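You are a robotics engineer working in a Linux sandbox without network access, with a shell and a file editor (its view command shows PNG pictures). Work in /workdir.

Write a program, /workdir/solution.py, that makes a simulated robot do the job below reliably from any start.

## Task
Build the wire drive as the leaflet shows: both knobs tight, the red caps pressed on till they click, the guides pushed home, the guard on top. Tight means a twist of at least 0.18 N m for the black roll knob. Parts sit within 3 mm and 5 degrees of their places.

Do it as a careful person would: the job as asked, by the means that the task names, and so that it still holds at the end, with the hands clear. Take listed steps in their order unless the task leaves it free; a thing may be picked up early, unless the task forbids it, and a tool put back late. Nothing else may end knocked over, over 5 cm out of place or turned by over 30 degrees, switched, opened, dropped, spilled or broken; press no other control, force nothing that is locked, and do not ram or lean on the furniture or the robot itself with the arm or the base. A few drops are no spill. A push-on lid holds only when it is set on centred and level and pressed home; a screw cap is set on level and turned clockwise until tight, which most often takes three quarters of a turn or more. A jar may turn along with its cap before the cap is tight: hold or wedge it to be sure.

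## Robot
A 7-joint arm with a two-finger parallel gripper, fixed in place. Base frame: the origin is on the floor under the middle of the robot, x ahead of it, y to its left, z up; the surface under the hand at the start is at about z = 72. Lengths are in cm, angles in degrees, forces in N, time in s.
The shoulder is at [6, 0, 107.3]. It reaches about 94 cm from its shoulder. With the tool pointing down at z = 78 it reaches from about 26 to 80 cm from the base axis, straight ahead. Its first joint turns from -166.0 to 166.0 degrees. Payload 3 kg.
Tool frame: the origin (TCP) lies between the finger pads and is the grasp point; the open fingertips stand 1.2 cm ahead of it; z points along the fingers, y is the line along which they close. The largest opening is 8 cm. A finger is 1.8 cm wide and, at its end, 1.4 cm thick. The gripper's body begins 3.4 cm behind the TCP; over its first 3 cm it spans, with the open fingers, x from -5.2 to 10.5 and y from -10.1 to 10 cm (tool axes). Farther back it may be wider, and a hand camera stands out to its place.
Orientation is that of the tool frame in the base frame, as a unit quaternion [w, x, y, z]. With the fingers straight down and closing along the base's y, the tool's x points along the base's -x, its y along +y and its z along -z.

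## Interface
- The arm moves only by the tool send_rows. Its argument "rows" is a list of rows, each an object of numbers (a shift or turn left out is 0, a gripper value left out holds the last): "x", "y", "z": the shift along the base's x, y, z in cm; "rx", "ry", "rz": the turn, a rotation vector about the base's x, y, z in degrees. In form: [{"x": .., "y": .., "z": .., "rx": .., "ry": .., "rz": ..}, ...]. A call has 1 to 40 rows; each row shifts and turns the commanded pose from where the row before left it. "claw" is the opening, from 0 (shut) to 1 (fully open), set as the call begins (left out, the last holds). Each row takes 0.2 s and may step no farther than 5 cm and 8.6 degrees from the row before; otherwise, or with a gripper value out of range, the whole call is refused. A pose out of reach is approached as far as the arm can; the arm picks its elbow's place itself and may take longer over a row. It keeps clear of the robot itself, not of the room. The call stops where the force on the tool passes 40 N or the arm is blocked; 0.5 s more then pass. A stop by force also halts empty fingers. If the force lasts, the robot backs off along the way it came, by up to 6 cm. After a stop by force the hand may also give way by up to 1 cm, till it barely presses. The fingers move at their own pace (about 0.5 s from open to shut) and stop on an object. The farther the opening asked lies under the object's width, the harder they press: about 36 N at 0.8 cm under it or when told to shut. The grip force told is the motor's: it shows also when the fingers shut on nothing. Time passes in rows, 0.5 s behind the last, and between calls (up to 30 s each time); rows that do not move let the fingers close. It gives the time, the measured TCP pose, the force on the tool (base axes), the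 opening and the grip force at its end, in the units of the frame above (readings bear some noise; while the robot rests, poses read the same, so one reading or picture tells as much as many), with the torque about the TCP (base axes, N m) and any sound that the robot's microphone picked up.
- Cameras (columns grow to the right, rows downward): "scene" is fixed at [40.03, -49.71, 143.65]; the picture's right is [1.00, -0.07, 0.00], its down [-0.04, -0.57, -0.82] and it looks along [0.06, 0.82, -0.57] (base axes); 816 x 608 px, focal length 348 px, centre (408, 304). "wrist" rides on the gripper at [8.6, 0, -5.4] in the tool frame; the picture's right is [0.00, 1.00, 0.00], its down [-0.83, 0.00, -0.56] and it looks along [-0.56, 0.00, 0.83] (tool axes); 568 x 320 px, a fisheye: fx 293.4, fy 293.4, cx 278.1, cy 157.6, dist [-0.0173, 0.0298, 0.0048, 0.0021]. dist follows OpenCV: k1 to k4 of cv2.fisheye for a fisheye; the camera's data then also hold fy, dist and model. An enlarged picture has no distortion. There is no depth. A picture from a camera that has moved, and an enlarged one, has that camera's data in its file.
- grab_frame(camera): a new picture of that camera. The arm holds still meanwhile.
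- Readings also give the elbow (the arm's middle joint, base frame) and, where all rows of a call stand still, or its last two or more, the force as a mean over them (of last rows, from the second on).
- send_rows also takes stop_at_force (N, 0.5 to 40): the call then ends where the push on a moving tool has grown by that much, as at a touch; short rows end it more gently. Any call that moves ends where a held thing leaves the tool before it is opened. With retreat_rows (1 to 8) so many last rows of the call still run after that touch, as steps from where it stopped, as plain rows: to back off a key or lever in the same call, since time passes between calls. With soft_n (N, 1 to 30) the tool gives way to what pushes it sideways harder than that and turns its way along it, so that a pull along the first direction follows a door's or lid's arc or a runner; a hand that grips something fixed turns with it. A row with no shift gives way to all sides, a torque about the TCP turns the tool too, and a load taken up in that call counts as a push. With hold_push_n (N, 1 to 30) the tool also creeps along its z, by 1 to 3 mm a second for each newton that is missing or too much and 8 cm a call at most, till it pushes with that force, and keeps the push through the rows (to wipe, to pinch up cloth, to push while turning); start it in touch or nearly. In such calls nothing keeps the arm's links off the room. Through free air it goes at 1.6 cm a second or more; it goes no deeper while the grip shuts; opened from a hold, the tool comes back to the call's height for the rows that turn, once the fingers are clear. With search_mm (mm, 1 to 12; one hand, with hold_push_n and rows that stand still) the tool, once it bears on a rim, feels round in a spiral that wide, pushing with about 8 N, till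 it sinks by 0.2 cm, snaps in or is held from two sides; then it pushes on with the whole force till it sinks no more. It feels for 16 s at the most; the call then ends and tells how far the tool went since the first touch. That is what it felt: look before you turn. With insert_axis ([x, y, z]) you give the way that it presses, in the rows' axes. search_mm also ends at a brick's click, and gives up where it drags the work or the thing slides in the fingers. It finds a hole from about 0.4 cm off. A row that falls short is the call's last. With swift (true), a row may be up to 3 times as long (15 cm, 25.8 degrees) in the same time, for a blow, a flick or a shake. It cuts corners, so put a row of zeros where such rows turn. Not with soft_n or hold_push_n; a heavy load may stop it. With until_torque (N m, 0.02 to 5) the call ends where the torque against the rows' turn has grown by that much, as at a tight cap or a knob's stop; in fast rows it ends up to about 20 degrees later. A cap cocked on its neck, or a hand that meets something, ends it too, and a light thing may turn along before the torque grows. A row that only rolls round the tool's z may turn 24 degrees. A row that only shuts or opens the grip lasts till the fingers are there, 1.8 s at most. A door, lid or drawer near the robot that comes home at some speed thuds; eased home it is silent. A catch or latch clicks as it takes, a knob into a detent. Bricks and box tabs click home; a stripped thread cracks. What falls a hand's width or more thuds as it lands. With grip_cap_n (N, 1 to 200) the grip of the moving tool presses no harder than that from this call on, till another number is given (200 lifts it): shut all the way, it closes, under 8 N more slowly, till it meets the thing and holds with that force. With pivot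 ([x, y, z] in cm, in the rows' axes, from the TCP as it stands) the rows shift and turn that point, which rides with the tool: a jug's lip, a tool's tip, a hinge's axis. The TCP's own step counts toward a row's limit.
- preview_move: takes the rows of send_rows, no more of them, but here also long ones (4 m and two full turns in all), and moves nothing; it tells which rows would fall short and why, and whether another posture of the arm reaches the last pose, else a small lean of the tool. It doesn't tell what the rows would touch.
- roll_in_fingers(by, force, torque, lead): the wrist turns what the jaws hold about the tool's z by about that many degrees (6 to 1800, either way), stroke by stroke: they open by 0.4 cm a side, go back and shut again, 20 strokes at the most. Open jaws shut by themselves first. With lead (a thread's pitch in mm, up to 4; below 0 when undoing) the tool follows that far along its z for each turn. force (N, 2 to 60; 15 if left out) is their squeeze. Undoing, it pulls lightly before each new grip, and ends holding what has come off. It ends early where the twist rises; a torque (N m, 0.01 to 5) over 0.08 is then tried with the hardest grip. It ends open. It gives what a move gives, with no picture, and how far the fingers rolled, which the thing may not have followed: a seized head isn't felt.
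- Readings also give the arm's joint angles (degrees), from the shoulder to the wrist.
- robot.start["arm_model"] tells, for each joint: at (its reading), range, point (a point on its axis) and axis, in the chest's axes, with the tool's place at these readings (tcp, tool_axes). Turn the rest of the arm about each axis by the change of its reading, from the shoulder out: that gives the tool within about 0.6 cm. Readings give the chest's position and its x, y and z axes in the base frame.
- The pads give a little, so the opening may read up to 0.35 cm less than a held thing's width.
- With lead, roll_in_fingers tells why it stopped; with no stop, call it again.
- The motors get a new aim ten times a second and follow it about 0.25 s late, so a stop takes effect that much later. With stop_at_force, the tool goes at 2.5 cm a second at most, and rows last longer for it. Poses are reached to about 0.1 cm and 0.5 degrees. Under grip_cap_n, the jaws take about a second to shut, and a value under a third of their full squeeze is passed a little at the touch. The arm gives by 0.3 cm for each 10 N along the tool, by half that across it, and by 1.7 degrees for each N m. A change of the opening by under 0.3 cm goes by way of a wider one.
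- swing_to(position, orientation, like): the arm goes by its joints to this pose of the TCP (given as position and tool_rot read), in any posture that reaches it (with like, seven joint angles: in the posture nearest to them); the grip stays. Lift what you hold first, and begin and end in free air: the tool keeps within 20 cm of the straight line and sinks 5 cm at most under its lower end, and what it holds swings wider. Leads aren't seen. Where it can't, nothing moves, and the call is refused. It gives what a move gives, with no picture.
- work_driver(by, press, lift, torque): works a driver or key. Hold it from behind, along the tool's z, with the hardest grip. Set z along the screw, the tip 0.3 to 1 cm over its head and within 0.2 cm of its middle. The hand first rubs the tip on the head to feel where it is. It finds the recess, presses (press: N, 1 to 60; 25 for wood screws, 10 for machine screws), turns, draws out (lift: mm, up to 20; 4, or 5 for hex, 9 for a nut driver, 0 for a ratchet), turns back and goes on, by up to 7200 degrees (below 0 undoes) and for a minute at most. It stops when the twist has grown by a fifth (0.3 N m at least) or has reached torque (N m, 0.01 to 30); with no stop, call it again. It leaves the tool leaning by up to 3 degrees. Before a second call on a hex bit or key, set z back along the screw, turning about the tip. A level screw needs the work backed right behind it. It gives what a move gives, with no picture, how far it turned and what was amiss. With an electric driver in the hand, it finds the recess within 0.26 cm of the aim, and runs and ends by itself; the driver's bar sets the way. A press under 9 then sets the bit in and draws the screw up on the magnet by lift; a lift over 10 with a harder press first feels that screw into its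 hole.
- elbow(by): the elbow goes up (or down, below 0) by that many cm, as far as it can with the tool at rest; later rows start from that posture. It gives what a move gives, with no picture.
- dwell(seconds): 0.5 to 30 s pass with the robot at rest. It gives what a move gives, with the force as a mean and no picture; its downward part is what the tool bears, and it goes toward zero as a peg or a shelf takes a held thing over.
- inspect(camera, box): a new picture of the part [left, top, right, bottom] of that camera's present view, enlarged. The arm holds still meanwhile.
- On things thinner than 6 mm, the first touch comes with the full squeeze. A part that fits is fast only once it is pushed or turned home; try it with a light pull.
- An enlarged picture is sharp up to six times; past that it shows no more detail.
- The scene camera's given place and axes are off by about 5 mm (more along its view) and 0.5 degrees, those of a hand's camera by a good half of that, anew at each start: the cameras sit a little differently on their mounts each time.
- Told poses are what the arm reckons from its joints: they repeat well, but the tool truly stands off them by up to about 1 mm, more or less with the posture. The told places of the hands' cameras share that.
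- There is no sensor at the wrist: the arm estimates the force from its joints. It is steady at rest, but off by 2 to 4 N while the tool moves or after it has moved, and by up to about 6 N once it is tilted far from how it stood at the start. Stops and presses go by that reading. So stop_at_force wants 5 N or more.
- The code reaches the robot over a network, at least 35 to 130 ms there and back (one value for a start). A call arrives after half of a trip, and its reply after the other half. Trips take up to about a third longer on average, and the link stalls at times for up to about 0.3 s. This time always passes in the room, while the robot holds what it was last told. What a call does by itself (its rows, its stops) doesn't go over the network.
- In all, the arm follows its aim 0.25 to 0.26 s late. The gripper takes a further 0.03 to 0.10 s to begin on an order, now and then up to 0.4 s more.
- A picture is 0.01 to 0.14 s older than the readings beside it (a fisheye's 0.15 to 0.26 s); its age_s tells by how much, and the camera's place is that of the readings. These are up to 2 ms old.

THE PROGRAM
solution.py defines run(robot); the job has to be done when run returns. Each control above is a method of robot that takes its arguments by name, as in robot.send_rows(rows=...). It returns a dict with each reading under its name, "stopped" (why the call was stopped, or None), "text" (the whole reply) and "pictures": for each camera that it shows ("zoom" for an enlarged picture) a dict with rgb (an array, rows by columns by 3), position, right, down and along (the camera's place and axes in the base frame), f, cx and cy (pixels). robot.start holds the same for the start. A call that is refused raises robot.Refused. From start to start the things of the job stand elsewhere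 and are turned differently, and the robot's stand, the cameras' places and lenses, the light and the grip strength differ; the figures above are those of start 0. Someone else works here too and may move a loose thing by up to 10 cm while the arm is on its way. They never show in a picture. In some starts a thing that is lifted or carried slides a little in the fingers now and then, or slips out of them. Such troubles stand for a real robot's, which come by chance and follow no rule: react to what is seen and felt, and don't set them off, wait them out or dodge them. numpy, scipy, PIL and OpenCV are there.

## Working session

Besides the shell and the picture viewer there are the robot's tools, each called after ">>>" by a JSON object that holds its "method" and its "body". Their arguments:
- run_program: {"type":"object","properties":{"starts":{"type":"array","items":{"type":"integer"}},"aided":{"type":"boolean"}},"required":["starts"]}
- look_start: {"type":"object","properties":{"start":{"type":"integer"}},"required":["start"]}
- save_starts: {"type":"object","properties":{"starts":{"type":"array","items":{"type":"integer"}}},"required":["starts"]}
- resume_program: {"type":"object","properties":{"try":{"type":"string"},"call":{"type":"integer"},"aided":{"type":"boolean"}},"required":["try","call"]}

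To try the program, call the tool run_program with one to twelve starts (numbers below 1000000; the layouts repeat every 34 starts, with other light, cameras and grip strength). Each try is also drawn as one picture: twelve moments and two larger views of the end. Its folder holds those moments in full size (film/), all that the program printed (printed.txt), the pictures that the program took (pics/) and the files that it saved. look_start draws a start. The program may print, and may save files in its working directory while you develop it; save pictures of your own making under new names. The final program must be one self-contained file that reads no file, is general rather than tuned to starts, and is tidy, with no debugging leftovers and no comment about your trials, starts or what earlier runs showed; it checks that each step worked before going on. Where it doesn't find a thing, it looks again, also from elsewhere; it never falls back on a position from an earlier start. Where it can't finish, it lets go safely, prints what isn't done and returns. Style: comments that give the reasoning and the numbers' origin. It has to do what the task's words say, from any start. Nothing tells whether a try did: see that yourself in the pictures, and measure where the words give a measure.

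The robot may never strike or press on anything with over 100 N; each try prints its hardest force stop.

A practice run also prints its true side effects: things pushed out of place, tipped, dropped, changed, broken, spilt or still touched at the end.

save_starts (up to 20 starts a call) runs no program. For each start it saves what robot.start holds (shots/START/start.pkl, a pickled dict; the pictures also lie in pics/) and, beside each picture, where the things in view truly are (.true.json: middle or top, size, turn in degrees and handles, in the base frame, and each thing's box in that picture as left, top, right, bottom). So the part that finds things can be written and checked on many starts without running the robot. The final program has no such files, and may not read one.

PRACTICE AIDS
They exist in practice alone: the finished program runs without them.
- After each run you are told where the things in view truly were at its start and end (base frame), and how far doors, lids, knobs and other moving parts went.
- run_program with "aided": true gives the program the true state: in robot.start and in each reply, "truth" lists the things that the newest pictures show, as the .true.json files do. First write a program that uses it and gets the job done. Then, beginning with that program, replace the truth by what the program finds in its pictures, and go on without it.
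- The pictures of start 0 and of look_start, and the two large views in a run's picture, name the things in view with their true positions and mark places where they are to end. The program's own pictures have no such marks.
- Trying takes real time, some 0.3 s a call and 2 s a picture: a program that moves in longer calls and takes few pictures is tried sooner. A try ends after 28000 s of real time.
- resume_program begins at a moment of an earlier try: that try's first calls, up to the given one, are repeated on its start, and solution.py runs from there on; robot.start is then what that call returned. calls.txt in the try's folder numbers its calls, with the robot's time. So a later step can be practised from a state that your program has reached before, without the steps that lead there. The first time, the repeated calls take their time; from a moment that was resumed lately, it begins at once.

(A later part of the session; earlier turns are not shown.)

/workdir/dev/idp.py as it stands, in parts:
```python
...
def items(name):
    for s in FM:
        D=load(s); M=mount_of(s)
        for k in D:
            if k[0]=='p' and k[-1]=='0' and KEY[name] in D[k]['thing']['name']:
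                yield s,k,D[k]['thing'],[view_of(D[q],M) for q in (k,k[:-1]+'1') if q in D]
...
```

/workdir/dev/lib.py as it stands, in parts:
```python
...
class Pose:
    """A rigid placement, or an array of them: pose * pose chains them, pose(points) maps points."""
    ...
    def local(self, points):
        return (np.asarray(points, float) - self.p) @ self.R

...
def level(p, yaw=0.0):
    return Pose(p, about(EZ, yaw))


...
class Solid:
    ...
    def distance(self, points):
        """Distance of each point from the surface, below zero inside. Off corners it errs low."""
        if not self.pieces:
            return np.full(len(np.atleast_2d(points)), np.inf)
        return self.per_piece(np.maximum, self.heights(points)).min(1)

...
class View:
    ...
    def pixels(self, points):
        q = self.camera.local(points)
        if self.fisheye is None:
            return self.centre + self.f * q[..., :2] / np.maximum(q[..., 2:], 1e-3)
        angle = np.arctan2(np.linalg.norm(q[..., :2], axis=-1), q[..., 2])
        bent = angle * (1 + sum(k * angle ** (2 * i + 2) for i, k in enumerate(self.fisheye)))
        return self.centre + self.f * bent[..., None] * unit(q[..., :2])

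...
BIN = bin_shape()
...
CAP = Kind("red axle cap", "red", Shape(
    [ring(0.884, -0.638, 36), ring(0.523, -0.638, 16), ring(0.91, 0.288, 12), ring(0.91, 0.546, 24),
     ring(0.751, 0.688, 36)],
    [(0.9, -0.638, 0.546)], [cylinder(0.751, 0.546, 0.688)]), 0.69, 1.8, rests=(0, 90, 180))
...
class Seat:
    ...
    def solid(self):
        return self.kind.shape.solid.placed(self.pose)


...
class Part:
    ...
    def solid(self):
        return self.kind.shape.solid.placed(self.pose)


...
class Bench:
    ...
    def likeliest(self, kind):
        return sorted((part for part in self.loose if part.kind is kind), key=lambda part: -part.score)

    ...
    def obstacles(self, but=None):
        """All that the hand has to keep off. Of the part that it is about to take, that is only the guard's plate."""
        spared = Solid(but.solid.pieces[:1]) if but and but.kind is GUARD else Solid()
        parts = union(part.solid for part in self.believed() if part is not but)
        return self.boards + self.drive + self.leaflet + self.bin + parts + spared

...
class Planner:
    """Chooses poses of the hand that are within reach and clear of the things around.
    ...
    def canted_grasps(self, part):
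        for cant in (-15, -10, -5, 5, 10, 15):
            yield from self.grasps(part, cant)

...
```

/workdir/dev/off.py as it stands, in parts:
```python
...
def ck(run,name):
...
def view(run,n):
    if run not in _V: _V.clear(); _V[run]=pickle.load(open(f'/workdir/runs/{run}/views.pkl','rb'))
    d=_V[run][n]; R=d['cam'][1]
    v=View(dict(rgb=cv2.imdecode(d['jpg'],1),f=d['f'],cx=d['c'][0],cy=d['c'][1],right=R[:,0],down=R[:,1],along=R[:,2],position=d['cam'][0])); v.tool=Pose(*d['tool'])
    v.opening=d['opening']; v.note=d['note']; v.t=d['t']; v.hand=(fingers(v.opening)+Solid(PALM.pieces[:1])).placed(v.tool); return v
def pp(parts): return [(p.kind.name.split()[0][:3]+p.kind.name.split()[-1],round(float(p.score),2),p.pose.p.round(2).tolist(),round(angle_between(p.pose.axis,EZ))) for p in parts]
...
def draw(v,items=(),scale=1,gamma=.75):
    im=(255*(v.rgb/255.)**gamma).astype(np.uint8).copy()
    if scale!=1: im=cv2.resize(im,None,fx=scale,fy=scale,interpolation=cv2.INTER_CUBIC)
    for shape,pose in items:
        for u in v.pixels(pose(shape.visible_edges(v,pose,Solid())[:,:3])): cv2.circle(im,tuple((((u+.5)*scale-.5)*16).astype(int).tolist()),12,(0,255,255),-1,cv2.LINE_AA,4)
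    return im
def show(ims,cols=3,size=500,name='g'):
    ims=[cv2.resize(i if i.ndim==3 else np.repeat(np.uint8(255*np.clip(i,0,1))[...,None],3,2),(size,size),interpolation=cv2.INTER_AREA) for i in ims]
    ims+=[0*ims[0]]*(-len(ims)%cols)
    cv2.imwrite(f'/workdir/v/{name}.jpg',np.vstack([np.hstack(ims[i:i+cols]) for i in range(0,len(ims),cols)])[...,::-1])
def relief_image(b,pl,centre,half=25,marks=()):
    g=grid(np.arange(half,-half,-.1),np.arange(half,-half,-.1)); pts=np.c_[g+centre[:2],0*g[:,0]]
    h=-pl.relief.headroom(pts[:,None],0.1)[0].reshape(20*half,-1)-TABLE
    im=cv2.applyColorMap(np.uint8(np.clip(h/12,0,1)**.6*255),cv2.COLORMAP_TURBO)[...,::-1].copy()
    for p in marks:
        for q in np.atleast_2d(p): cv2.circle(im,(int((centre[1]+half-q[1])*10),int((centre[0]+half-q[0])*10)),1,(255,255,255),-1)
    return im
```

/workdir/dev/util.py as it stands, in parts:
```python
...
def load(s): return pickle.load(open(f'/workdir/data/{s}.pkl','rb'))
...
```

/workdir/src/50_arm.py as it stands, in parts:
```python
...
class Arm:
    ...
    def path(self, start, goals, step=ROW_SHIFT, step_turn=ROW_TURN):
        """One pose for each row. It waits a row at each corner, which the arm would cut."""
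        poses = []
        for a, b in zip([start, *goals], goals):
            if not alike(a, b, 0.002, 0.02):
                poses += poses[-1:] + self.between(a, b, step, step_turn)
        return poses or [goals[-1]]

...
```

>>> {"method": "run_program", "body": {"starts": [204,205,208,209,210,211,215,217,219,221,223,237]}}

```text
start 204: the program ran to its end; ended at 776 s after 608 calls; force stops 0; side effects: none; picture: runs/028_start204/film.png
truly, at the start (base frame, cm): wire drive housing middle [55.1, 27.3, 78.1], turned -44.0 degrees; brass thrust washer middle [26.4, 37.4, 74.2], turned -45.0 degrees; blue drive roll middle [38.5, 24.2, 72.6], turned -100.0 degrees; black pressure roll middle [61.4, -2.2, 73.5], turned -11.0 degrees; brass thrust washer middle [32.4, 31.5, 74.2], turned -45.0 degrees; blue drive roll middle [22.7, 33.6, 73.2], turned 32.0 degrees; black pressure roll middle [48.7, 6.0, 72.6], turned -73.0 degrees; white inlet guide middle [40.8, 51.4, 73.9], turned 45.0 degrees; brass outlet guide middle [65.6, 8.2, 73.9], turned -135.0 degrees; brass guide block middle [25.8, 42.2, 75.1], turned -10.0 degrees; amber guard middle [73.5, 15.7, 75.2], turned -45.0 degrees; black roll knob middle [42.4, 15.7, 73.4], turned 50.0 degrees; red axle cap middle [66.2, 37.1, 72.7], turned 63.0 degrees; black roll knob middle [61.9, 38.7, 73.4], turned 35.0 degrees; red axle cap middle [58.0, 10.6, 73.9], turned -73.0 degrees; roll board middle [36.4, 41.6, 73.3], turned -45.0 degrees
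truly, at the end (base frame, cm): wire drive housing middle [54.9, 27.2, 78.1], turned -46.0 degrees; blue drive roll middle [49.0, 26.2, 79.2], turned 14.0 degrees; black pressure roll middle [56.7, 24.2, 79.2], turned 23.0 degrees; blue drive roll middle [53.8, 21.3, 79.2], turned -46.0 degrees; black pressure roll middle [51.9, 29.0, 79.2], turned -73.0 degrees; white inlet guide middle [47.7, 30.4, 79.2], turned 58.0 degrees; brass outlet guide middle [57.9, 20.0, 79.2], turned -169.0 degrees; brass guide block middle [52.8, 25.2, 79.1], turned -46.0 degrees; amber guard middle [52.9, 25.2, 84.4], turned -46.0 degrees; black roll knob middle [49.0, 26.2, 81.2], turned 76.0 degrees; red axle cap middle [56.7, 24.1, 80.7], turned 65.0 degrees; black roll knob middle [53.7, 21.3, 81.2], turned 29.0 degrees; red axle cap middle [51.9, 29.0, 80.5], turned -109.0 degrees; guard board middle [68.5, 10.8, 73.1], turned -45.0 degrees; roll board middle [36.4, 41.6, 73.3], turned -45.0 degrees; wire drive leaflet middle [80.8, 45.6, 85.3], turned -56.0 degrees
                                                                                                                                                                                                                                                                                                                                                                                                                                                                                                                                                                                                                                                                                                                                                                                                                                                                                                                                                                                                                                                                                                                                                                                                                                                                                                                                                                               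                                                                                                                                                                                                                                                                                                                                                                                                                                                                                                                                                                                                                                                                                                                                                                                                                                                                                                                                                                                                                                                                                                                                                                                                    
END 14 done; []

start 205: the program ran to its end; ended at 927 s after 726 calls; force stops 0; side effects: none; picture: runs/028_start205/film.png
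truly, at the start (base frame, cm): wire drive housing middle [46.2, 48.5, 78.1], turned 41.0 degrees; brass thrust washer middle [20.6, 57.0, 74.2], turned -42.0 degrees; blue drive roll middle [14.0, 55.2, 72.6], turned -35.0 degrees; black pressure roll middle [60.3, 19.3, 73.9], turned 39.0 degrees; brass thrust washer middle [26.8, 51.4, 74.2], turned -42.0 degrees; blue drive roll middle [36.3, 34.2, 72.6], turned -134.0 degrees; black pressure roll middle [44.9, 30.5, 72.6], turned -165.0 degrees; white inlet guide middle [34.4, 71.6, 73.9], turned 47.0 degrees; brass outlet guide middle [58.6, 28.4, 73.9], turned -135.0 degrees; brass guide block middle [52.8, 63.6, 73.9], turned 48.0 degrees; amber guard middle [66.5, 36.1, 75.2], turned -45.0 degrees; black roll knob middle [42.4, 75.4, 73.4], turned -134.0 degrees; red axle cap middle [24.0, 44.4, 72.7], turned 21.0 degrees; black roll knob middle [60.0, 55.1, 73.4], turned -94.0 degrees; red axle cap middle [57.6, 42.8, 72.7], turned 57.0 degrees; roll board middle [30.5, 61.6, 73.3], turned -42.0 degrees
truly, at the end (base frame, cm): wire drive housing middle [46.3, 48.4, 78.1], turned 39.0 degrees; blue drive roll middle [52.1, 46.8, 79.2], turned -21.0 degrees; black pressure roll middle [44.2, 45.6, 79.2], turned -150.0 degrees; blue drive roll middle [46.8, 42.5, 79.2], turned -21.0 degrees; black pressure roll middle [49.5, 49.9, 79.2], turned -151.0 degrees; white inlet guide middle [42.5, 41.6, 79.2], turned 144.0 degrees; brass outlet guide middle [53.8, 50.8, 79.2], turned -68.0 degrees; brass guide block middle [48.1, 46.2, 79.1], turned 39.0 degrees; amber guard middle [48.1, 46.2, 84.4], turned 39.0 degrees; black roll knob middle [52.1, 46.8, 81.2], turned 29.0 degrees; red axle cap middle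 [44.2, 45.6, 80.5], turned 7.0 degrees; black roll knob middle [46.8, 42.5, 81.2], turned -143.0 degrees; red axle cap middle [49.5, 49.9, 80.5], turned 65.0 degrees; guard board middle [61.5, 31.1, 73.1], turned -45.0 degrees; roll board middle [30.5, 61.6, 73.3], turned -42.0 degrees; wire drive leaflet middle [76.0, 63.9, 85.3], turned -50.0 degrees
                                                                                                                                                                                                                                                                                                                                                                                                                                                                                                                                                                                                                                                                                                                                                                                                                                                                                                                                                                                                                                                                                                                                                                                                                                                                                                                                                                                                                                                                                                                                                                                                                                                                                                                                                                                                                                                                                                                                                                                                                                                                                                                            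                                                                                                                                                                                                                                                                                                                                                                                                                           
END 14 done; [(9, 'the fingers missed it')]

start 208: the program ran to its end; ended at 789 s after 602 calls; force stops 0; side effects: none; picture: runs/028_start208/film.png
truly, at the start (base frame, cm): wire drive housing middle [22.7, 54.6, 78.1], turned -2.0 degrees; brass thrust washer middle [-4.2, 41.5, 74.2], turned -3.0 degrees; blue drive roll middle [8.4, 65.9, 73.3], turned -85.0 degrees; black pressure roll middle [28.9, 38.8, 72.6], turned 15.0 degrees; brass thrust washer middle [4.2, 41.1, 74.2], turned -3.0 degrees; blue drive roll middle [13.2, 38.3, 72.6], turned 113.0 degrees; black pressure roll middle [53.6, 36.3, 73.5], turned -131.0 degrees; white inlet guide middle [-2.8, 61.6, 73.9], turned 87.0 degrees; brass outlet guide middle [46.4, 46.6, 73.9], turned -90.0 degrees; brass guide block middle [35.0, 58.7, 73.9], turned 44.0 degrees; amber guard middle [46.5, 57.5, 75.2], turned 0.0 degrees; black roll knob middle [0.5, 55.9, 74.6], turned 53.0 degrees; red axle cap middle [45.9, 41.9, 73.9], turned -158.0 degrees; black roll knob middle [8.5, 59.8, 74.6], turned -17.0 degrees; red axle cap middle [47.8, 35.7, 72.7], turned -128.0 degrees; guard board middle [46.5, 50.5, 73.1], turned 0.0 degrees
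truly, at the end (base frame, cm): wire drive housing middle [22.6, 54.5, 78.1], turned -2.0 degrees; blue drive roll middle [25.8, 49.5, 79.2], turned 58.0 degrees; black pressure roll middle [19.2, 53.8, 79.2], turned -1.0 degrees; blue drive roll middle [19.1, 49.7, 79.2], turned 178.0 degrees; black pressure roll middle [26.0, 53.6, 79.2], turned -105.0 degrees; white inlet guide middle [15.2, 51.9, 79.2], turned 103.0 degrees; brass outlet guide middle [29.8, 51.4, 79.2], turned -110.0 degrees; brass guide block middle [22.5, 51.6, 79.1], turned -2.0 degrees; amber guard middle [22.5, 51.7, 84.4], turned -2.0 degrees; black roll knob middle [25.9, 49.5, 81.2], turned 59.0 degrees; red axle cap middle [19.2, 53.8, 80.5], turned -160.0 degrees; black roll knob middle [19.1, 49.7, 81.2], turned 23.0 degrees; red axle cap middle [26.0, 53.6, 80.5], turned -115.0 degrees; roll board middle [0.6, 51.3, 73.3], turned -3.0 degrees; guard board middle [46.5, 50.5, 73.1], turned 0.0 degrees; wire drive leaflet middle [19.9, 83.4, 85.3], turned -1.0 degrees
                                                                                                                                                                                                                                                                                                                                                                                                                                                                                                                                                                                                                                                                                                                                                                                                                                                                                                                                                                                                                                                                                                                                                                                                                                                                                                                                                                                   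                                                                                                                                                                                                                                                                                                                                                                                                                                                                                                                                                                                                                                                                                                                                                                                                                                                                                                                                                                                                                                                                                                                                                             
END 14 done; [(2, 'it has tipped in the fingers')]

start 209: the program ran to its end; ended at 804 s after 667 calls; force stops 0; side effects: none; picture: runs/028_start209/film.png
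truly, at the start (base frame, cm): wire drive housing middle [21.8, 54.2, 78.1], turned -86.0 degrees; brass thrust washer middle [-4.0, 46.7, 74.2], turned -2.0 degrees; blue drive roll middle [5.5, 38.7, 72.6], turned -115.0 degrees; black pressure roll middle [25.0, 41.0, 72.6], turned -79.0 degrees; brass thrust washer middle [4.4, 46.4, 74.2], turned -2.0 degrees; blue drive roll middle [0.7, 54.2, 73.8], turned 147.0 degrees; black pressure roll middle [48.7, 40.2, 73.3], turned 52.0 degrees; white inlet guide middle [-2.8, 66.8, 73.9], turned 88.0 degrees; brass outlet guide middle [43.2, 51.7, 73.9], turned -94.0 degrees; brass guide block middle [-0.1, 49.1, 75.1], turned -164.0 degrees; amber guard middle [44.1, 62.6, 75.2], turned -4.0 degrees; black roll knob middle [11.2, 68.1, 73.4], turned 1.0 degrees; red axle cap middle [40.5, 37.4, 72.7], turned 17.0 degrees; black roll knob middle [-0.1, 73.8, 73.4], turned -60.0 degrees; red axle cap middle [34.7, 41.7, 72.7], turned 15.0 degrees; guard board middle [43.6, 55.6, 73.1], turned -4.0 degrees
truly, at the end (base frame, cm): wire drive housing middle [21.8, 54.1, 78.1], turned -86.0 degrees; blue drive roll middle [17.1, 50.4, 79.2], turned -86.0 degrees; black pressure roll middle [20.6, 57.4, 79.2], turned -48.0 degrees; blue drive roll middle [16.6, 57.2, 79.2], turned 94.0 degrees; black pressure roll middle [21.1, 50.6, 79.2], turned -17.0 degrees; white inlet guide middle [18.4, 61.2, 79.2], turned 18.0 degrees; brass outlet guide middle [19.3, 46.7, 79.2], turned 149.0 degrees; brass guide block middle [18.8, 53.9, 79.1], turned 94.0 degrees; amber guard middle [18.8, 53.9, 84.4], turned 94.0 degrees; black roll knob middle [16.6, 57.2, 81.2], turned -9.0 degrees; red axle cap middle [20.7, 57.4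, 80.5], turned 57.0 degrees; black roll knob middle [17.1, 50.4, 81.2], turned -50.0 degrees; red axle cap middle [21.1, 50.7, 80.5], turned 143.0 degrees; roll board middle [0.6, 56.6, 73.3], turned -2.0 degrees; guard board middle [43.6, 55.6, 73.1], turned -4.0 degrees; wire drive leaflet middle [28.3, 88.2, 85.3], turned -6.0 degrees
                                                                                                                                                                                                                                                                                                                                                                                                                                                                                                                                                                                                                                                                                                                                                                                                                                                                                                                                                                                                                                                                                                                                                                                                                                                                                                                                                                                                                                                                                                                                                                                                                                                                                                                                                                                                                                                                                                                                                                                                                                                                                                                                           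                                                                                                                                                                                                                                                                                                                                                                                                                                        
END 14 done; []

start 210: the program ran to its end; ended at 845 s after 620 calls; force stops 0; side effects: none; picture: runs/028_start210/film.png
truly, at the start (base frame, cm): wire drive housing middle [22.9, 59.7, 78.1], turned 179.0 degrees; brass thrust washer middle [-3.9, 48.2, 74.2], turned -3.0 degrees; blue drive roll middle [28.4, 44.0, 72.6], turned 89.0 degrees; black pressure roll middle [45.7, 50.5, 73.8], turned -104.0 degrees; brass thrust washer middle [4.4, 47.8, 74.2], turned -3.0 degrees; blue drive roll middle [9.0, 41.8, 72.6], turned -67.0 degrees; black pressure roll middle [36.3, 43.6, 72.6], turned 150.0 degrees; white inlet guide middle [-2.5, 68.2, 73.9], turned 87.0 degrees; brass outlet guide middle [47.1, 58.0, 73.9], turned -91.0 degrees; brass guide block middle [26.0, 77.5, 73.9], turned -168.0 degrees; amber guard middle [47.4, 69.0, 75.2], turned -1.0 degrees; black roll knob middle [17.0, 45.8, 73.4], turned 101.0 degrees; red axle cap middle [35.8, 55.4, 72.7], turned -74.0 degrees; black roll knob middle [-5.9, 62.6, 74.6], turned -38.0 degrees; red axle cap middle [36.3, 59.8, 72.7], turned 132.0 degrees; roll board middle [0.8, 58.0, 73.3], turned -3.0 degrees
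truly, at the end (base frame, cm): wire drive housing middle [22.9, 59.7, 78.1], turned 179.0 degrees; blue drive roll middle [19.6, 64.7, 79.2], turned -1.0 degrees; black pressure roll middle [26.4, 60.6, 79.2], turned -151.0 degrees; blue drive roll middle [26.4, 64.6, 79.2], turned -61.0 degrees; black pressure roll middle [19.5, 60.7, 79.2], turned 134.0 degrees; white inlet guide middle [30.3, 62.5, 79.2], turned -73.0 degrees; brass outlet guide middle [15.6, 62.7, 79.2], turned 45.0 degrees; brass guide block middle [23.0, 62.6, 79.1], turned 179.0 degrees; amber guard middle [23.0, 62.6, 84.4], turned -1.0 degrees; black roll knob middle [19.6, 64.7, 81.2], turned 139.0 degrees; red axle cap middle [19.5, 60.7, 80.5], turned 136.0 degrees; black roll knob middle [26.4, 64.6, 81.2], turned -33.0 degrees; red axle cap middle [26.3, 60.5, 80.5], turned 31.0 degrees; roll board middle [0.8, 58.0, 73.3], turned -3.0 degrees; guard board middle [47.3, 62.0, 73.1], turned -1.0 degrees; wire drive leaflet middle [26.5, 95.0, 85.3], turned 9.0 degrees
                                                                                                                                                                                                                                                                                                                                                                                                                                                                                                                                                                                                                                                                                                                                                                                                                                                                                                                                                                                                                                                                                                                                                                                                                                                                                                                                                                                   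                                                                                                                                                                                                                                                                                                                                                                                                                                                                                                                                                                                                                                                                                                                                                                                                                                                                                                                                                                                                                                                                                                                                                                                                
END 14 done; []

start 211: the program ran to its end; ended at 951 s after 770 calls; force stops 0; side effects: none; picture: runs/028_start211/film.png
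truly, at the start (base frame, cm): wire drive housing middle [55.4, -26.2, 78.1], turned -92.0 degrees; brass thrust washer middle [40.5, 2.7, 74.2], turned -90.0 degrees; blue drive roll middle [45.5, -1.9, 73.8], turned -7.0 degrees; black pressure roll middle [40.1, -29.4, 72.6], turned 15.0 degrees; brass thrust washer middle [40.5, -5.7, 74.2], turned -90.0 degrees; blue drive roll middle [55.4, -8.1, 73.8], turned -24.0 degrees; black pressure roll middle [38.3, -53.2, 73.5], turned -1.0 degrees; white inlet guide middle [60.6, 2.3, 73.9], turned 0.0 degrees; brass outlet guide middle [48.3, -47.0, 73.9], turned -177.0 degrees; brass guide block middle [66.2, 7.3, 73.9], turned 162.0 degrees; amber guard middle [59.2, -46.6, 75.2], turned -87.0 degrees; black roll knob middle [35.7, -22.0, 73.4], turned -163.0 degrees; red axle cap middle [39.2, -48.1, 73.9], turned 90.0 degrees; black roll knob middle [46.4, -12.3, 73.4], turned 34.0 degrees; red axle cap middle [40.5, -34.5, 72.7], turned -49.0 degrees; folded blue t-shirt middle [52.7, 26.7, 74.9], turned -89.0 degrees
truly, at the end (base frame, cm): wire drive housing middle [55.3, -26.2, 78.1], turned -94.0 degrees; blue drive roll middle [50.2, -29.3, 79.2], turned -154.0 degrees; black pressure roll middle [54.2, -29.5, 79.2], turned -18.0 degrees; blue drive roll middle [50.6, -22.5, 79.2], turned -94.0 degrees; black pressure roll middle [54.7, -22.7, 79.2], turned 138.0 degrees; white inlet guide middle [52.9, -18.7, 79.2], turned 0.0 degrees; brass outlet guide middle [51.9, -33.3, 79.2], turned 155.0 degrees; brass guide block middle [52.4, -26.0, 79.1], turned -94.0 degrees; amber guard middle [52.4, -26.0, 84.4], turned -94.0 degrees; black roll knob middle [50.6, -22.5, 81.2], turned -131.0 degrees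; red axle cap middle [54.2, -29.5, 80.5], turned -106.0 degrees; black roll knob middle [50.2, -29.3, 81.2], turned 99.0 degrees; red axle cap middle [54.7, -22.8, 80.5], turned -126.0 degrees; guard board middle [52.2, -47.0, 73.1], turned -87.0 degrees; wire drive leaflet middle [81.8, -30.8, 85.3], turned -102.0 degrees; roll board middle [50.5, -1.5, 73.3], turned -90.0 degrees
                                                                                                                                                                                                                                                                                                                                                                                                                                                                                                                                                                                                                                                                                                                                                                                                                                                                                                                                                                                                                                                                                                                                                                                                                                                                                                                                                                                                                                                                                                                                                                                                                                                                                                                                                                                                                                                                                                                                                                                                                                                                                              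                                                                                                                                                                                                                                                                                                                                                                                                                     
END 14 done; [(11, 'it has shifted in the fingers'), (11, 'it does not go in')]

start 215: the program ran to its end; ended at 860 s after 631 calls; force stops 0; side effects: none; picture: runs/028_start215/film.png
truly, at the start (base frame, cm): wire drive housing middle [23.5, 53.6, 78.1], turned -94.0 degrees; brass thrust washer middle [-2.7, 40.5, 74.2], turned 0.0 degrees; blue drive roll middle [-7.5, 34.7, 72.6], turned 149.0 degrees; black pressure roll middle [18.9, 36.8, 72.6], turned 134.0 degrees; brass thrust washer middle [5.7, 40.5, 74.2], turned 0.0 degrees; blue drive roll middle [3.4, 65.8, 73.2], turned 40.0 degrees; black pressure roll middle [28.1, 35.3, 72.6], turned 160.0 degrees; white inlet guide middle [-2.3, 60.6, 73.9], turned 90.0 degrees; brass outlet guide middle [43.7, 44.1, 73.9], turned -96.0 degrees; brass guide block middle [36.8, 66.1, 73.9], turned -20.0 degrees; amber guard middle [45.1, 54.9, 75.2], turned -6.0 degrees; black roll knob middle [-4.6, 55.0, 74.6], turned -83.0 degrees; red axle cap middle [12.6, 39.7, 72.7], turned -134.0 degrees; black roll knob middle [10.7, 68.1, 73.3], turned 179.0 degrees; red axle cap middle [42.8, 37.9, 73.9], turned 177.0 degrees; guard board middle [44.3, 47.9, 73.1], turned -6.0 degrees
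truly, at the end (base frame, cm): wire drive housing middle [23.4, 53.6, 78.1], turned -94.0 degrees; blue drive roll middle [18.2, 50.6, 79.2], turned 26.0 degrees; black pressure roll middle [22.8, 57.0, 79.2], turned 5.0 degrees; blue drive roll middle [18.8, 57.3, 79.2], turned 26.0 degrees; black pressure roll middle [22.3, 50.2, 79.2], turned -160.0 degrees; white inlet guide middle [21.1, 61.1, 79.2], turned 11.0 degrees; brass outlet guide middle [20.0, 46.5, 79.2], turned 157.0 degrees; brass guide block middle [20.6, 53.8, 79.1], turned -94.0 degrees; amber guard middle [20.5, 53.7, 84.4], turned 86.0 degrees; black roll knob middle [18.3, 50.5, 81.2], turned -83.0 degrees; red axle cap middle [22.3, 50.2, 80.7], turned 155.0 degrees; black roll knob middle [18.8, 57.3, 81.2], turned -21.0 degrees; red axle cap middle [22.8, 57.0, 80.5], turned -171.0 degrees; roll board middle [1.5, 50.5, 73.3], turned 0.0 degrees; wire drive leaflet middle [16.9, 83.0, 85.3], turned -8.0 degrees; guard board middle [44.3, 47.9, 73.1], turned -6.0 degrees
                                                                                                                                                                                                                                                                                                                                                                                                                                                                                                                                                                                                                                                                                                                                                                                                                                                                                                                                                                                                                                                                                                                                                                                                                                                                                                                                                                                    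                                                                                                                                                                                                                                                                                                                                                                                                                                                                                                                                                                                                                                                                                                                                                                                                                                                                                                                                                                                                                                                                                                                                                                                               
END 14 done; []

start 217: the program ran to its end; ended at 906 s after 674 calls; force stops 0; side effects: none; picture: runs/028_start217/film.png
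truly, at the start (base frame, cm): wire drive housing middle [60.6, 33.9, 78.1], turned 65.0 degrees; brass thrust washer middle [30.3, 41.2, 74.2], turned -45.0 degrees; blue drive roll middle [23.4, 38.7, 72.6], turned -150.0 degrees; black pressure roll middle [59.8, 1.8, 72.6], turned -12.0 degrees; brass thrust washer middle [36.2, 35.2, 74.2], turned -45.0 degrees; blue drive roll middle [47.7, 60.0, 72.6], turned 136.0 degrees; black pressure roll middle [65.9, 5.3, 73.8], turned 87.0 degrees; white inlet guide middle [44.7, 55.1, 73.9], turned 45.0 degrees; brass outlet guide middle [69.2, 10.0, 73.9], turned -136.0 degrees; brass guide block middle [52.6, 57.4, 73.9], turned 57.0 degrees; amber guard middle [77.3, 17.4, 75.2], turned -47.0 degrees; black roll knob middle [54.3, 49.9, 74.6], turned 71.0 degrees; red axle cap middle [58.5, 14.4, 72.7], turned 105.0 degrees; black roll knob middle [41.4, 36.3, 74.6], turned 26.0 degrees; red axle cap middle [43.8, 24.4, 72.7], turned -89.0 degrees; roll board middle [40.3, 45.3, 73.3], turned -45.0 degrees
truly, at the end (base frame, cm): wire drive housing middle [60.6, 33.9, 78.1], turned 64.0 degrees; blue drive roll middle [66.5, 34.9, 79.2], turned -116.0 degrees; black pressure roll middle [62.8, 36.6, 79.2], turned 116.0 degrees; blue drive roll middle [63.5, 28.8, 79.2], turned 124.0 degrees; black pressure roll middle [59.9, 30.5, 79.2], turned -53.0 degrees; white inlet guide middle [60.0, 26.1, 79.2], turned -43.0 degrees; brass outlet guide middle [66.4, 39.3, 79.2], turned -165.0 degrees; brass guide block middle [63.2, 32.7, 79.1], turned 64.0 degrees; amber guard middle [63.1, 32.7, 84.4], turned 64.0 degrees; black roll knob middle [63.5, 28.7, 81.2], turned 17.0 degrees; red axle cap middle [62.8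, 36.6, 80.5], turned 87.0 degrees; black roll knob middle [66.5, 34.9, 81.2], turned 58.0 degrees; red axle cap middle [59.9, 30.5, 80.5], turned -50.0 degrees; wire drive leaflet middle [82.3, 48.3, 85.3], turned -42.0 degrees; guard board middle [72.2, 12.6, 73.1], turned -47.0 degrees; roll board middle [40.3, 45.3, 73.3], turned -45.0 degrees
                                                                                                                                                                                                                                                                                                                                                                                                                                                                                                                                                                                                                                                                                                                                                                                                                                                                                                                                                                                                                                                                                                                                                                                                                                                                                                                                                                                                                                                                                                                                                                                                                                                                                                                                                                                                                                                                                                                                                                                                                                                                                                                                  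                                                                                                                                                                                                                                                                                                                                                                                                                                                 
END 14 done; []

start 219: the program ran to its end; ended at 795 s after 594 calls; force stops 0; side effects: none; picture: runs/028_start219/film.png
truly, at the start (base frame, cm): wire drive housing middle [31.1, 64.3, 78.1], turned -86.0 degrees; blue drive roll middle [0.2, 50.7, 74.0], turned -160.0 degrees; black pressure roll middle [26.4, 38.8, 72.6], turned -162.0 degrees; brass thrust washer middle [11.4, 45.9, 74.2], turned 3.0 degrees; blue drive roll middle [11.8, 71.0, 73.3], turned -153.0 degrees; black pressure roll middle [39.0, 48.0, 72.6], turned 55.0 degrees; white inlet guide middle [2.3, 65.6, 73.9], turned 93.0 degrees; brass outlet guide middle [51.4, 51.6, 73.9], turned -90.0 degrees; brass guide block middle [22.4, 52.0, 73.9], turned 164.0 degrees; amber guard middle [51.5, 62.5, 75.2], turned 0.0 degrees; black roll knob middle [4.5, 74.0, 73.4], turned 169.0 degrees; red axle cap middle [59.3, 43.7, 73.9], turned -65.0 degrees; black roll knob middle [-1.0, 70.5, 73.4], turned 63.0 degrees; red axle cap middle [38.2, 40.0, 72.7], turned 115.0 degrees; guard board middle [51.5, 55.5, 73.1], turned 0.0 degrees; roll board middle [6.7, 55.7, 73.3], turned 3.0 degrees
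truly, at the end (base frame, cm): wire drive housing middle [31.0, 64.3, 78.1], turned -86.0 degrees; blue drive roll middle [26.3, 60.5, 79.2], turned 94.0 degrees; black pressure roll middle [30.4, 60.8, 79.2], turned -107.0 degrees; blue drive roll middle [25.9, 67.3, 79.2], turned -146.0 degrees; black pressure roll middle [29.9, 67.6, 79.2], turned 89.0 degrees; white inlet guide middle [27.6, 71.4, 79.2], turned 169.0 degrees; brass outlet guide middle [28.7, 56.8, 79.2], turned 164.0 degrees; brass guide block middle [28.2, 64.1, 79.1], turned -86.0 degrees; amber guard middle [28.1, 64.1, 84.4], turned 94.0 degrees; black roll knob middle [25.9, 67.3, 81.2], turned -158.0 degrees; red axle cap middle [30.4, 60.8, 80.7], turned -19.0 degrees; black roll knob middle [26.3, 60.5, 81.2], turned 65.0 degrees; red axle cap middle [29.9, 67.6, 80.5], turned 161.0 degrees; wire drive leaflet middle [32.5, 86.9, 85.3], turned -2.0 degrees; roll board middle [6.7, 55.7, 73.3], turned 3.0 degrees; guard board middle [51.5, 55.5, 73.1], turned 0.0 degrees
                                                                                                                                                                                                                                                                                                                                                                                                                                                                                                                                                                                                                                                                                                                                                                                                                                                                                                                                                                                                                                                                                                                                                                                                                                                                                                                                                                                  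                                                                                                                                                                                                                                                                                                                                                                                                                                                                                                                                                                                                                                                                                                                                                                                                                                                                                                                                                                                                                                                                                                                                                                                                 
END 14 done; []

start 221: the program ran to its end; ended at 893 s after 685 calls; force stops 0; side effects: none; picture: runs/028_start221/film.png
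truly, at the start (base frame, cm): wire drive housing middle [25.2, 52.8, 78.1], turned -93.0 degrees; brass thrust washer middle [-1.2, 42.4, 74.2], turned 4.0 degrees; blue drive roll middle [-3.1, 68.5, 72.6], turned -127.0 degrees; black pressure roll middle [19.9, 38.5, 72.6], turned -153.0 degrees; brass thrust washer middle [7.1, 43.0, 74.2], turned 4.0 degrees; blue drive roll middle [12.1, 57.8, 73.2], turned -89.0 degrees; black pressure roll middle [50.5, 34.1, 72.6], turned 62.0 degrees; white inlet guide middle [-2.4, 62.4, 73.9], turned 94.0 degrees; brass outlet guide middle [46.0, 45.8, 73.9], turned -87.0 degrees; brass guide block middle [25.2, 34.9, 73.9], turned -166.0 degrees; amber guard middle [45.6, 56.8, 75.2], turned 3.0 degrees; black roll knob middle [3.7, 53.5, 74.6], turned 46.0 degrees; red axle cap middle [34.6, 41.1, 72.7], turned 174.0 degrees; black roll knob middle [14.0, 34.7, 73.4], turned -124.0 degrees; red axle cap middle [44.5, 65.6, 72.7], turned 178.0 degrees; roll board middle [2.2, 52.7, 73.3], turned 4.0 degrees
truly, at the end (base frame, cm): wire drive housing middle [25.0, 52.7, 78.1], turned -94.0 degrees; blue drive roll middle [20.3, 56.4, 79.2], turned -94.0 degrees; black pressure roll middle [24.0, 49.3, 79.2], turned 118.0 degrees; blue drive roll middle [19.9, 49.6, 79.2], turned 25.0 degrees; black pressure roll middle [24.4, 56.1, 79.2], turned 156.0 degrees; white inlet guide middle [22.6, 60.2, 79.2], turned 153.0 degrees; brass outlet guide middle [21.6, 45.6, 79.2], turned 159.0 degrees; brass guide block middle [22.1, 52.8, 79.1], turned -93.0 degrees; amber guard middle [22.2, 52.8, 84.4], turned 86.0 degrees; black roll knob middle [20.4, 56.4, 81.2], turned 41.0 degrees; red axle cap middle [24.4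, 56.1, 80.5], turned 91.0 degrees; black roll knob middle [19.9, 49.6, 81.2], turned -102.0 degrees; red axle cap middle [23.9, 49.3, 80.5], turned -158.0 degrees; roll board middle [2.2, 52.7, 73.3], turned 4.0 degrees; guard board middle [46.0, 49.8, 73.1], turned 3.0 degrees; wire drive leaflet middle [27.9, 84.7, 85.3], turned -15.0 degrees
                                                                                                                                                                                                                                                                                                                                                                                                                                                                                                                                                                                                                                                                                                                                                                                                                                                                                                                                                                                                                                                                                                                                                                                                                                                                                                                                                                                                                                                                                                                                                                                                                                                                                                                                                                                                                                                                                                                                                                                                                                                                                                                                    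                                                                                                                                                                                                                                                                                                                                                                                                                                               
END 14 done; []

start 223: the program ran to its end; ended at 919 s after 722 calls; force stops 0; side effects: none; picture: runs/028_start223/film.png
truly, at the start (base frame, cm): wire drive housing middle [25.6, 53.1, 78.1], turned -94.0 degrees; brass thrust washer middle [-2.7, 40.5, 74.2], turned 0.0 degrees; blue drive roll middle [-4.1, 67.0, 72.6], turned 62.0 degrees; black pressure roll middle [39.3, 38.1, 74.0], turned -52.0 degrees; brass thrust washer middle [5.7, 40.5, 74.2], turned 0.0 degrees; blue drive roll middle [18.2, 37.6, 72.6], turned 101.0 degrees; black pressure roll middle [48.9, 33.8, 72.6], turned -134.0 degrees; white inlet guide middle [-2.3, 60.6, 73.9], turned 90.0 degrees; brass outlet guide middle [45.8, 46.2, 73.9], turned -93.0 degrees; brass guide block middle [12.9, 49.8, 73.9], turned -134.0 degrees; amber guard middle [46.5, 57.1, 75.2], turned -3.0 degrees; black roll knob middle [5.1, 57.9, 74.6], turned 64.0 degrees; red axle cap middle [32.5, 35.7, 72.7], turned -92.0 degrees; black roll knob middle [11.5, 42.7, 73.4], turned 61.0 degrees; red axle cap middle [47.2, 41.4, 73.9], turned -92.0 degrees; roll board middle [1.5, 50.5, 73.3], turned 0.0 degrees
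truly, at the end (base frame, cm): wire drive housing middle [25.4, 53.0, 78.1], turned -94.0 degrees; blue drive roll middle [20.8, 56.7, 79.2], turned 25.0 degrees; black pressure roll middle [24.9, 56.4, 79.2], turned -144.0 degrees; blue drive roll middle [20.3, 50.0, 79.2], turned 145.0 degrees; black pressure roll middle [24.3, 49.7, 79.2], turned -24.0 degrees; white inlet guide middle [23.1, 60.5, 79.2], turned 12.0 degrees; brass outlet guide middle [22.0, 45.9, 79.2], turned 160.0 degrees; brass guide block middle [22.5, 53.2, 79.1], turned -94.0 degrees; amber guard middle [22.5, 53.2, 84.4], turned 86.0 degrees; black roll knob middle [20.8, 56.8, 81.2], turned 135.0 degrees; red axle cap middle [24.3, 49.7, 80.5], turned -69.0 degrees; black roll knob middle [20.3, 50.0, 81.2], turned 31.0 degrees; red axle cap middle [24.8, 56.5, 80.5], turned -97.0 degrees; roll board middle [1.5, 50.5, 73.3], turned 0.0 degrees; wire drive leaflet middle [25.4, 83.0, 85.3], turned -19.0 degrees; guard board middle [46.1, 50.1, 73.1], turned -3.0 degrees
                                                                                                                                                                                                                                                                                                                                                                                                                                                                                                                                                                                                                                                                                                                                                                                                                                                                                                                                                                                                                                                                                                                                                                                                                                                                                                                                                                                  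                                                                                                                                                                                                                                                                                                                                                                                                                                                                                                                                                                                                                                                                                                                                                                                                                                                                                                                                                                                                                                            
END 14 done; [(0, 'it has tipped in the fingers'), (0, 'it has shifted in the fingers'), (11, 'it has tipped in the fingers'), (11, 'it has tipped in the fingers')]

start 237: the program ran to its end; ended at 1049 s after 645 calls; force stops 0; side effects: none; picture: runs/028_start237/film.png
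truly, at the start (base frame, cm): wire drive housing middle [45.8, 24.5, 78.1], turned -40.0 degrees; brass thrust washer middle [19.6, 38.5, 74.2], turned -47.0 degrees; blue drive roll middle [33.0, 35.2, 73.8], turned -61.0 degrees; black pressure roll middle [43.2, 3.2, 72.6], turned 149.0 degrees; brass thrust washer middle [25.4, 32.4, 74.2], turned -47.0 degrees; blue drive roll middle [42.1, 51.5, 73.2], turned -14.0 degrees; black pressure roll middle [40.6, 10.6, 72.6], turned -49.0 degrees; white inlet guide middle [34.5, 52.1, 73.9], turned 43.0 degrees; brass outlet guide middle [57.2, 6.0, 73.9], turned -134.0 degrees; brass guide block middle [13.9, 36.4, 73.9], turned 158.0 degrees; amber guard middle [64.9, 13.8, 75.2], turned -44.0 degrees; black roll knob middle [25.6, 21.1, 73.4], turned -159.0 degrees; red axle cap middle [73.3, 16.1, 72.7], turned 57.0 degrees; black roll knob middle [27.9, 44.0, 74.6], turned 2.0 degrees; red axle cap middle [52.2, 0.4, 73.9], turned 75.0 degrees; roll board middle [29.8, 42.3, 73.3], turned -47.0 degrees
truly, at the end (base frame, cm): wire drive housing middle [45.7, 24.3, 78.1], turned -42.0 degrees; blue drive roll middle [39.9, 22.8, 79.2], turned -42.0 degrees; black pressure roll middle [42.6, 25.9, 79.2], turned 144.0 degrees; blue drive roll middle [44.9, 18.3, 79.2], turned -102.0 degrees; black pressure roll middle [47.6, 21.3, 79.2], turned -79.0 degrees; white inlet guide middle [34.5, 52.1, 73.9], turned 43.0 degrees; brass outlet guide middle [57.2, 6.0, 73.9], turned -134.0 degrees; brass guide block middle [43.7, 22.1, 79.1], turned 138.0 degrees; amber guard middle [64.9, 13.8, 75.2], turned -44.0 degrees; black roll knob middle [39.9, 22.9, 81.2], turned -88.0 degrees; red axle cap middle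 [73.3, 16.1, 72.7], turned 57.0 degrees; black roll knob middle [44.9, 18.3, 81.2], turned -46.0 degrees; red axle cap middle [42.6, 25.9, 80.5], turned 85.0 degrees; guard board middle [60.0, 8.7, 73.1], turned -44.0 degrees; blue work t-shirt middle [79.5, -4.2, 76.8], its own corners (two of the hem, then the upper outer ends) [[72.3, 1.9, 72.8], [81.6, -3.6, 72.6], [64.7, -7.6, 73.6], [78.8, 4.9, 72.5]], the middle of its top edge [85.0, -14.3, 72.9], 12% lying open; grey laundry tray middle [78.5, -6.3, 75.0], turned -135.0 degrees
                                                                                                                                                                                                                                                                                                                                                                                                                                                                                                                                                                                                                                                                                                                                                                                                                                                                                                                                                                                                                                                                                                                                                                                                                                                                                                                                                                                                                                                                                                                                                                                                                                                                                                                                                                                                                                                                                                                                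                                                                                                                                                                                                                                                                                                                                                                                                                                 
END 10 done; [(2, 'it has tipped in the fingers'), (10, 'the hand cannot get at it'), (10, 'the hand cannot get at it'), (10, 'the hand cannot get at it'), (10, 'the hand cannot get at it'), (10, 'the hand cannot get at it')]
```

```bash
cd /workdir; export OMP_NUM_THREADS=1 OPENBLAS_NUM_THREADS=1; grep "shape BIN\|GUARD_BOARD" runs/028_start237/printed.txt | cut -c1-120;  grep "found" runs/028_start237/printed.txt | grep "^.\{0,30\}s \[('redcap" | tail -12 | cut -c1-110; ls runs/028_start237 | grep "ck_10\|survey"| tr '\n' ' '; cat > /tmp/a.py <<'E'
import sys,json; sys.path.insert(0,'/workdir/dev')
from off import *
run='028_start237'
b=ck(run,'10_*'); bench=b.bench
part=bench.likeliest(CAP)[0]; print(pp([part])); part.pose=Pose([73.27,16.12,72.64],part.pose.R)
print('gap to board',bench.boards.distance(part.pose.p), 'bin',bench.bin.distance(part.pose.p),bench.table.local(part.pose.p))
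pl=Planner(b.arm,bench.obstacles(part),bench.clutter)
print(len(list(pl.canted_grasps(part))))
ims=[draw(view(run,6),[(BIN,Pose())]),relief_image(b,pl,part.pose.p,15,[part.solid.wire])]
v=view(run,6); im=draw(v)
for u in v.pixels(bench.bin.wire): cv2.circle(im,tuple(u.round().astype(int).tolist()),2,(0,255,255),-1)
ims[0]=im
show(ims,2,650)
E
python3 /tmp/a.py
```

```text
[  12.9]   shape BIN a=0.81 [77.155 -4.942 72.   ] [  0.   -0.  -45.3] 0.2 s
[  12.9]   shape GUARD_BOARD a=0.65 [60.022  8.725 73.201] [  0.   -0.  -44.7] 0.2 s
[ 806.4]   shape GUARD_BOARD a=0.73 [59.996  8.81  73.2  ] [  0.   -0.  -44.5] 0.3 s
[ 865.9]   shape GUARD_BOARD a=0.65 [59.975  9.063 73.198] [  0.   -0.  -44.4] 0.3 s
[ 927.5]   shape GUARD_BOARD a=0.71 [60.153  8.802 73.199] [  0.    0.  -44.3] 0.3 s
[ 988.4]   shape GUARD_BOARD a=0.75 [60.008  8.67  73.199] [  0.   -0.  -44.5] 0.3 s
[1049.2]   shape GUARD_BOARD a=0.67 [59.931  9.028 73.199] [  0.   -0.  -44.6] 0.3 s
[  12.9]   found #5 4.6s [('redcap', 0.84, [52.28, 0.52, 73.84], 0), ('redcap', 0.83, [72.58, 15.41, 73.84], 0
[ 777.5]   found #88 0.1s [('redcap', 0.78, [73.36, 16.22, 72.64], 0)]
[ 806.4]   found #93 3.1s [('redcap', 0.82, [73.37, 16.06, 72.64], 0), ('braguide', 0.7, [57.44, 6.44, 73.95],
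[ 806.4]   found #94 4.3s [('redcap', 0.76, [72.86, 15.9, 73.84], 0), ('braguide', 0.72, [57.37, 6.5, 73.95], 
[ 839.5]   found #95 0.1s [('redcap', 0.76, [73.23, 16.22, 72.64], 0)]
[ 900.7]   found #102 0.5s [('redcap', 0.78, [73.32, 16.18, 72.63], 0)]
[ 927.5]   found #107 6.7s [('redcap', 0.82, [72.52, 15.63, 73.84], 0), ('braguide', 0.68, [57.26, 6.07, 73.95
[ 927.5]   found #108 7.7s [('redcap', 0.8, [72.93, 16.04, 73.84], 0), ('braguide', 0.71, [57.54, 6.54, 73.95]
[ 960.2]   found #109 0.3s [('redcap', 0.78, [73.32, 16.23, 72.63], 0)]
[ 988.4]   found #114 3.4s [('redcap', 0.83, [73.4, 15.94, 72.64], 0), ('braguide', 0.73, [57.45, 6.33, 73.95]
[1022.9]   found #116 0.2s [('redcap', 0.7, [73.23, 16.12, 72.64], 0)]
ck_10_775.pkl ck_10_806.pkl ck_10_866.pkl ck_10_928.pkl ck_10_988.pkl ck_survey1.pkl ck_survey2.pkl ck_survey3.pkl ck_survey4.pkl ck_survey5.pkl ck_survey6.pkl [('redcap', 0.83, [72.58, 15.41, 73.84], 0)]
gap to board [1.072] bin [5.513] [26.976 14.418  0.64 ]
0
```

View /workdir/v/g.jpg

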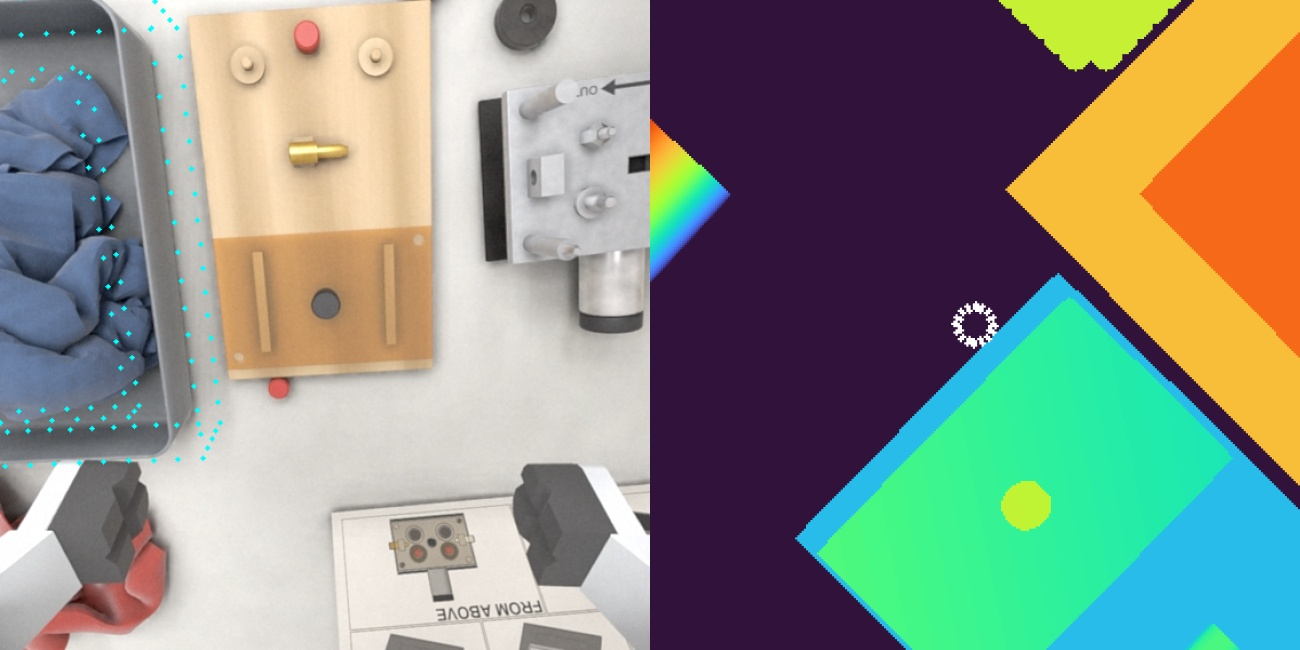

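```bash
cd /workdir; export OMP_NUM_THREADS=1 OPENBLAS_NUM_THREADS=1; cat > /tmp/a.py <<'E'
import sys,json,os; sys.path.insert(0,'/workdir/dev')
from off import *
tr={}
for n in range(34):
    for f in glob.glob(f'/workdir/shots/{n}/pics/*.true.json'):
        T=json.load(open(f)); T=T if isinstance(T,list) else T.get('things',T)
        for t in T:
            if 'laundry tray' in t['name']: tr[n]=t
print({n:(t['centre'],t['size'],t['yaw']) for n,t in tr.items()})
for d in sorted(glob.glob('/workdir/runs/028*')):
    run=os.path.basename(d); b=ck(run,'survey1'); w=b.bench.bin.pieces[0][1]; c=(w[:8]).mean(0); print(run,b.bench.table.local(c).round(1),b.bench.boards.distance(c).round(1),end=' | ')
run='028_start237'; ims=[]
P=level([78.5,-6.3,72],-45)
for r,n in ((run,5),(run,6)):
    v=view(r,n); ims.append(draw(v,[(BIN,P)],2)[:,:650])
cv2.imwrite('/workdir/v/g.jpg',np.hstack(ims)[...,::-1])
E
python3 /tmp/a.py
```

```text
{}
028_start204 [46.9  0.9  3. ] [16.1] | 028_start205 [45.3  0.7  3. ] [15.4] | 028_start208 [46.4 -0.2  3. ] [15.4] | 028_start209 [48.5  2.5  3. ] [18.2] | 028_start210 [46.1 -3.8  3. ] [14.4] | 028_start211 [46.1 -2.7  3. ] [14.7] | 028_start215 [47.4  4.6  3. ] [17.2] | 028_start217 [45.5  1.6  3. ] [14.8] | 028_start219 [46.4  0.2  3. ] [15.4] | 028_start221 [46.3  2.5  3. ] [15.9] | 028_start223 [47.2  0.2  3. ] [15.5] | 028_start237 [44.6  2.3  3. ] [13.3] | 
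```

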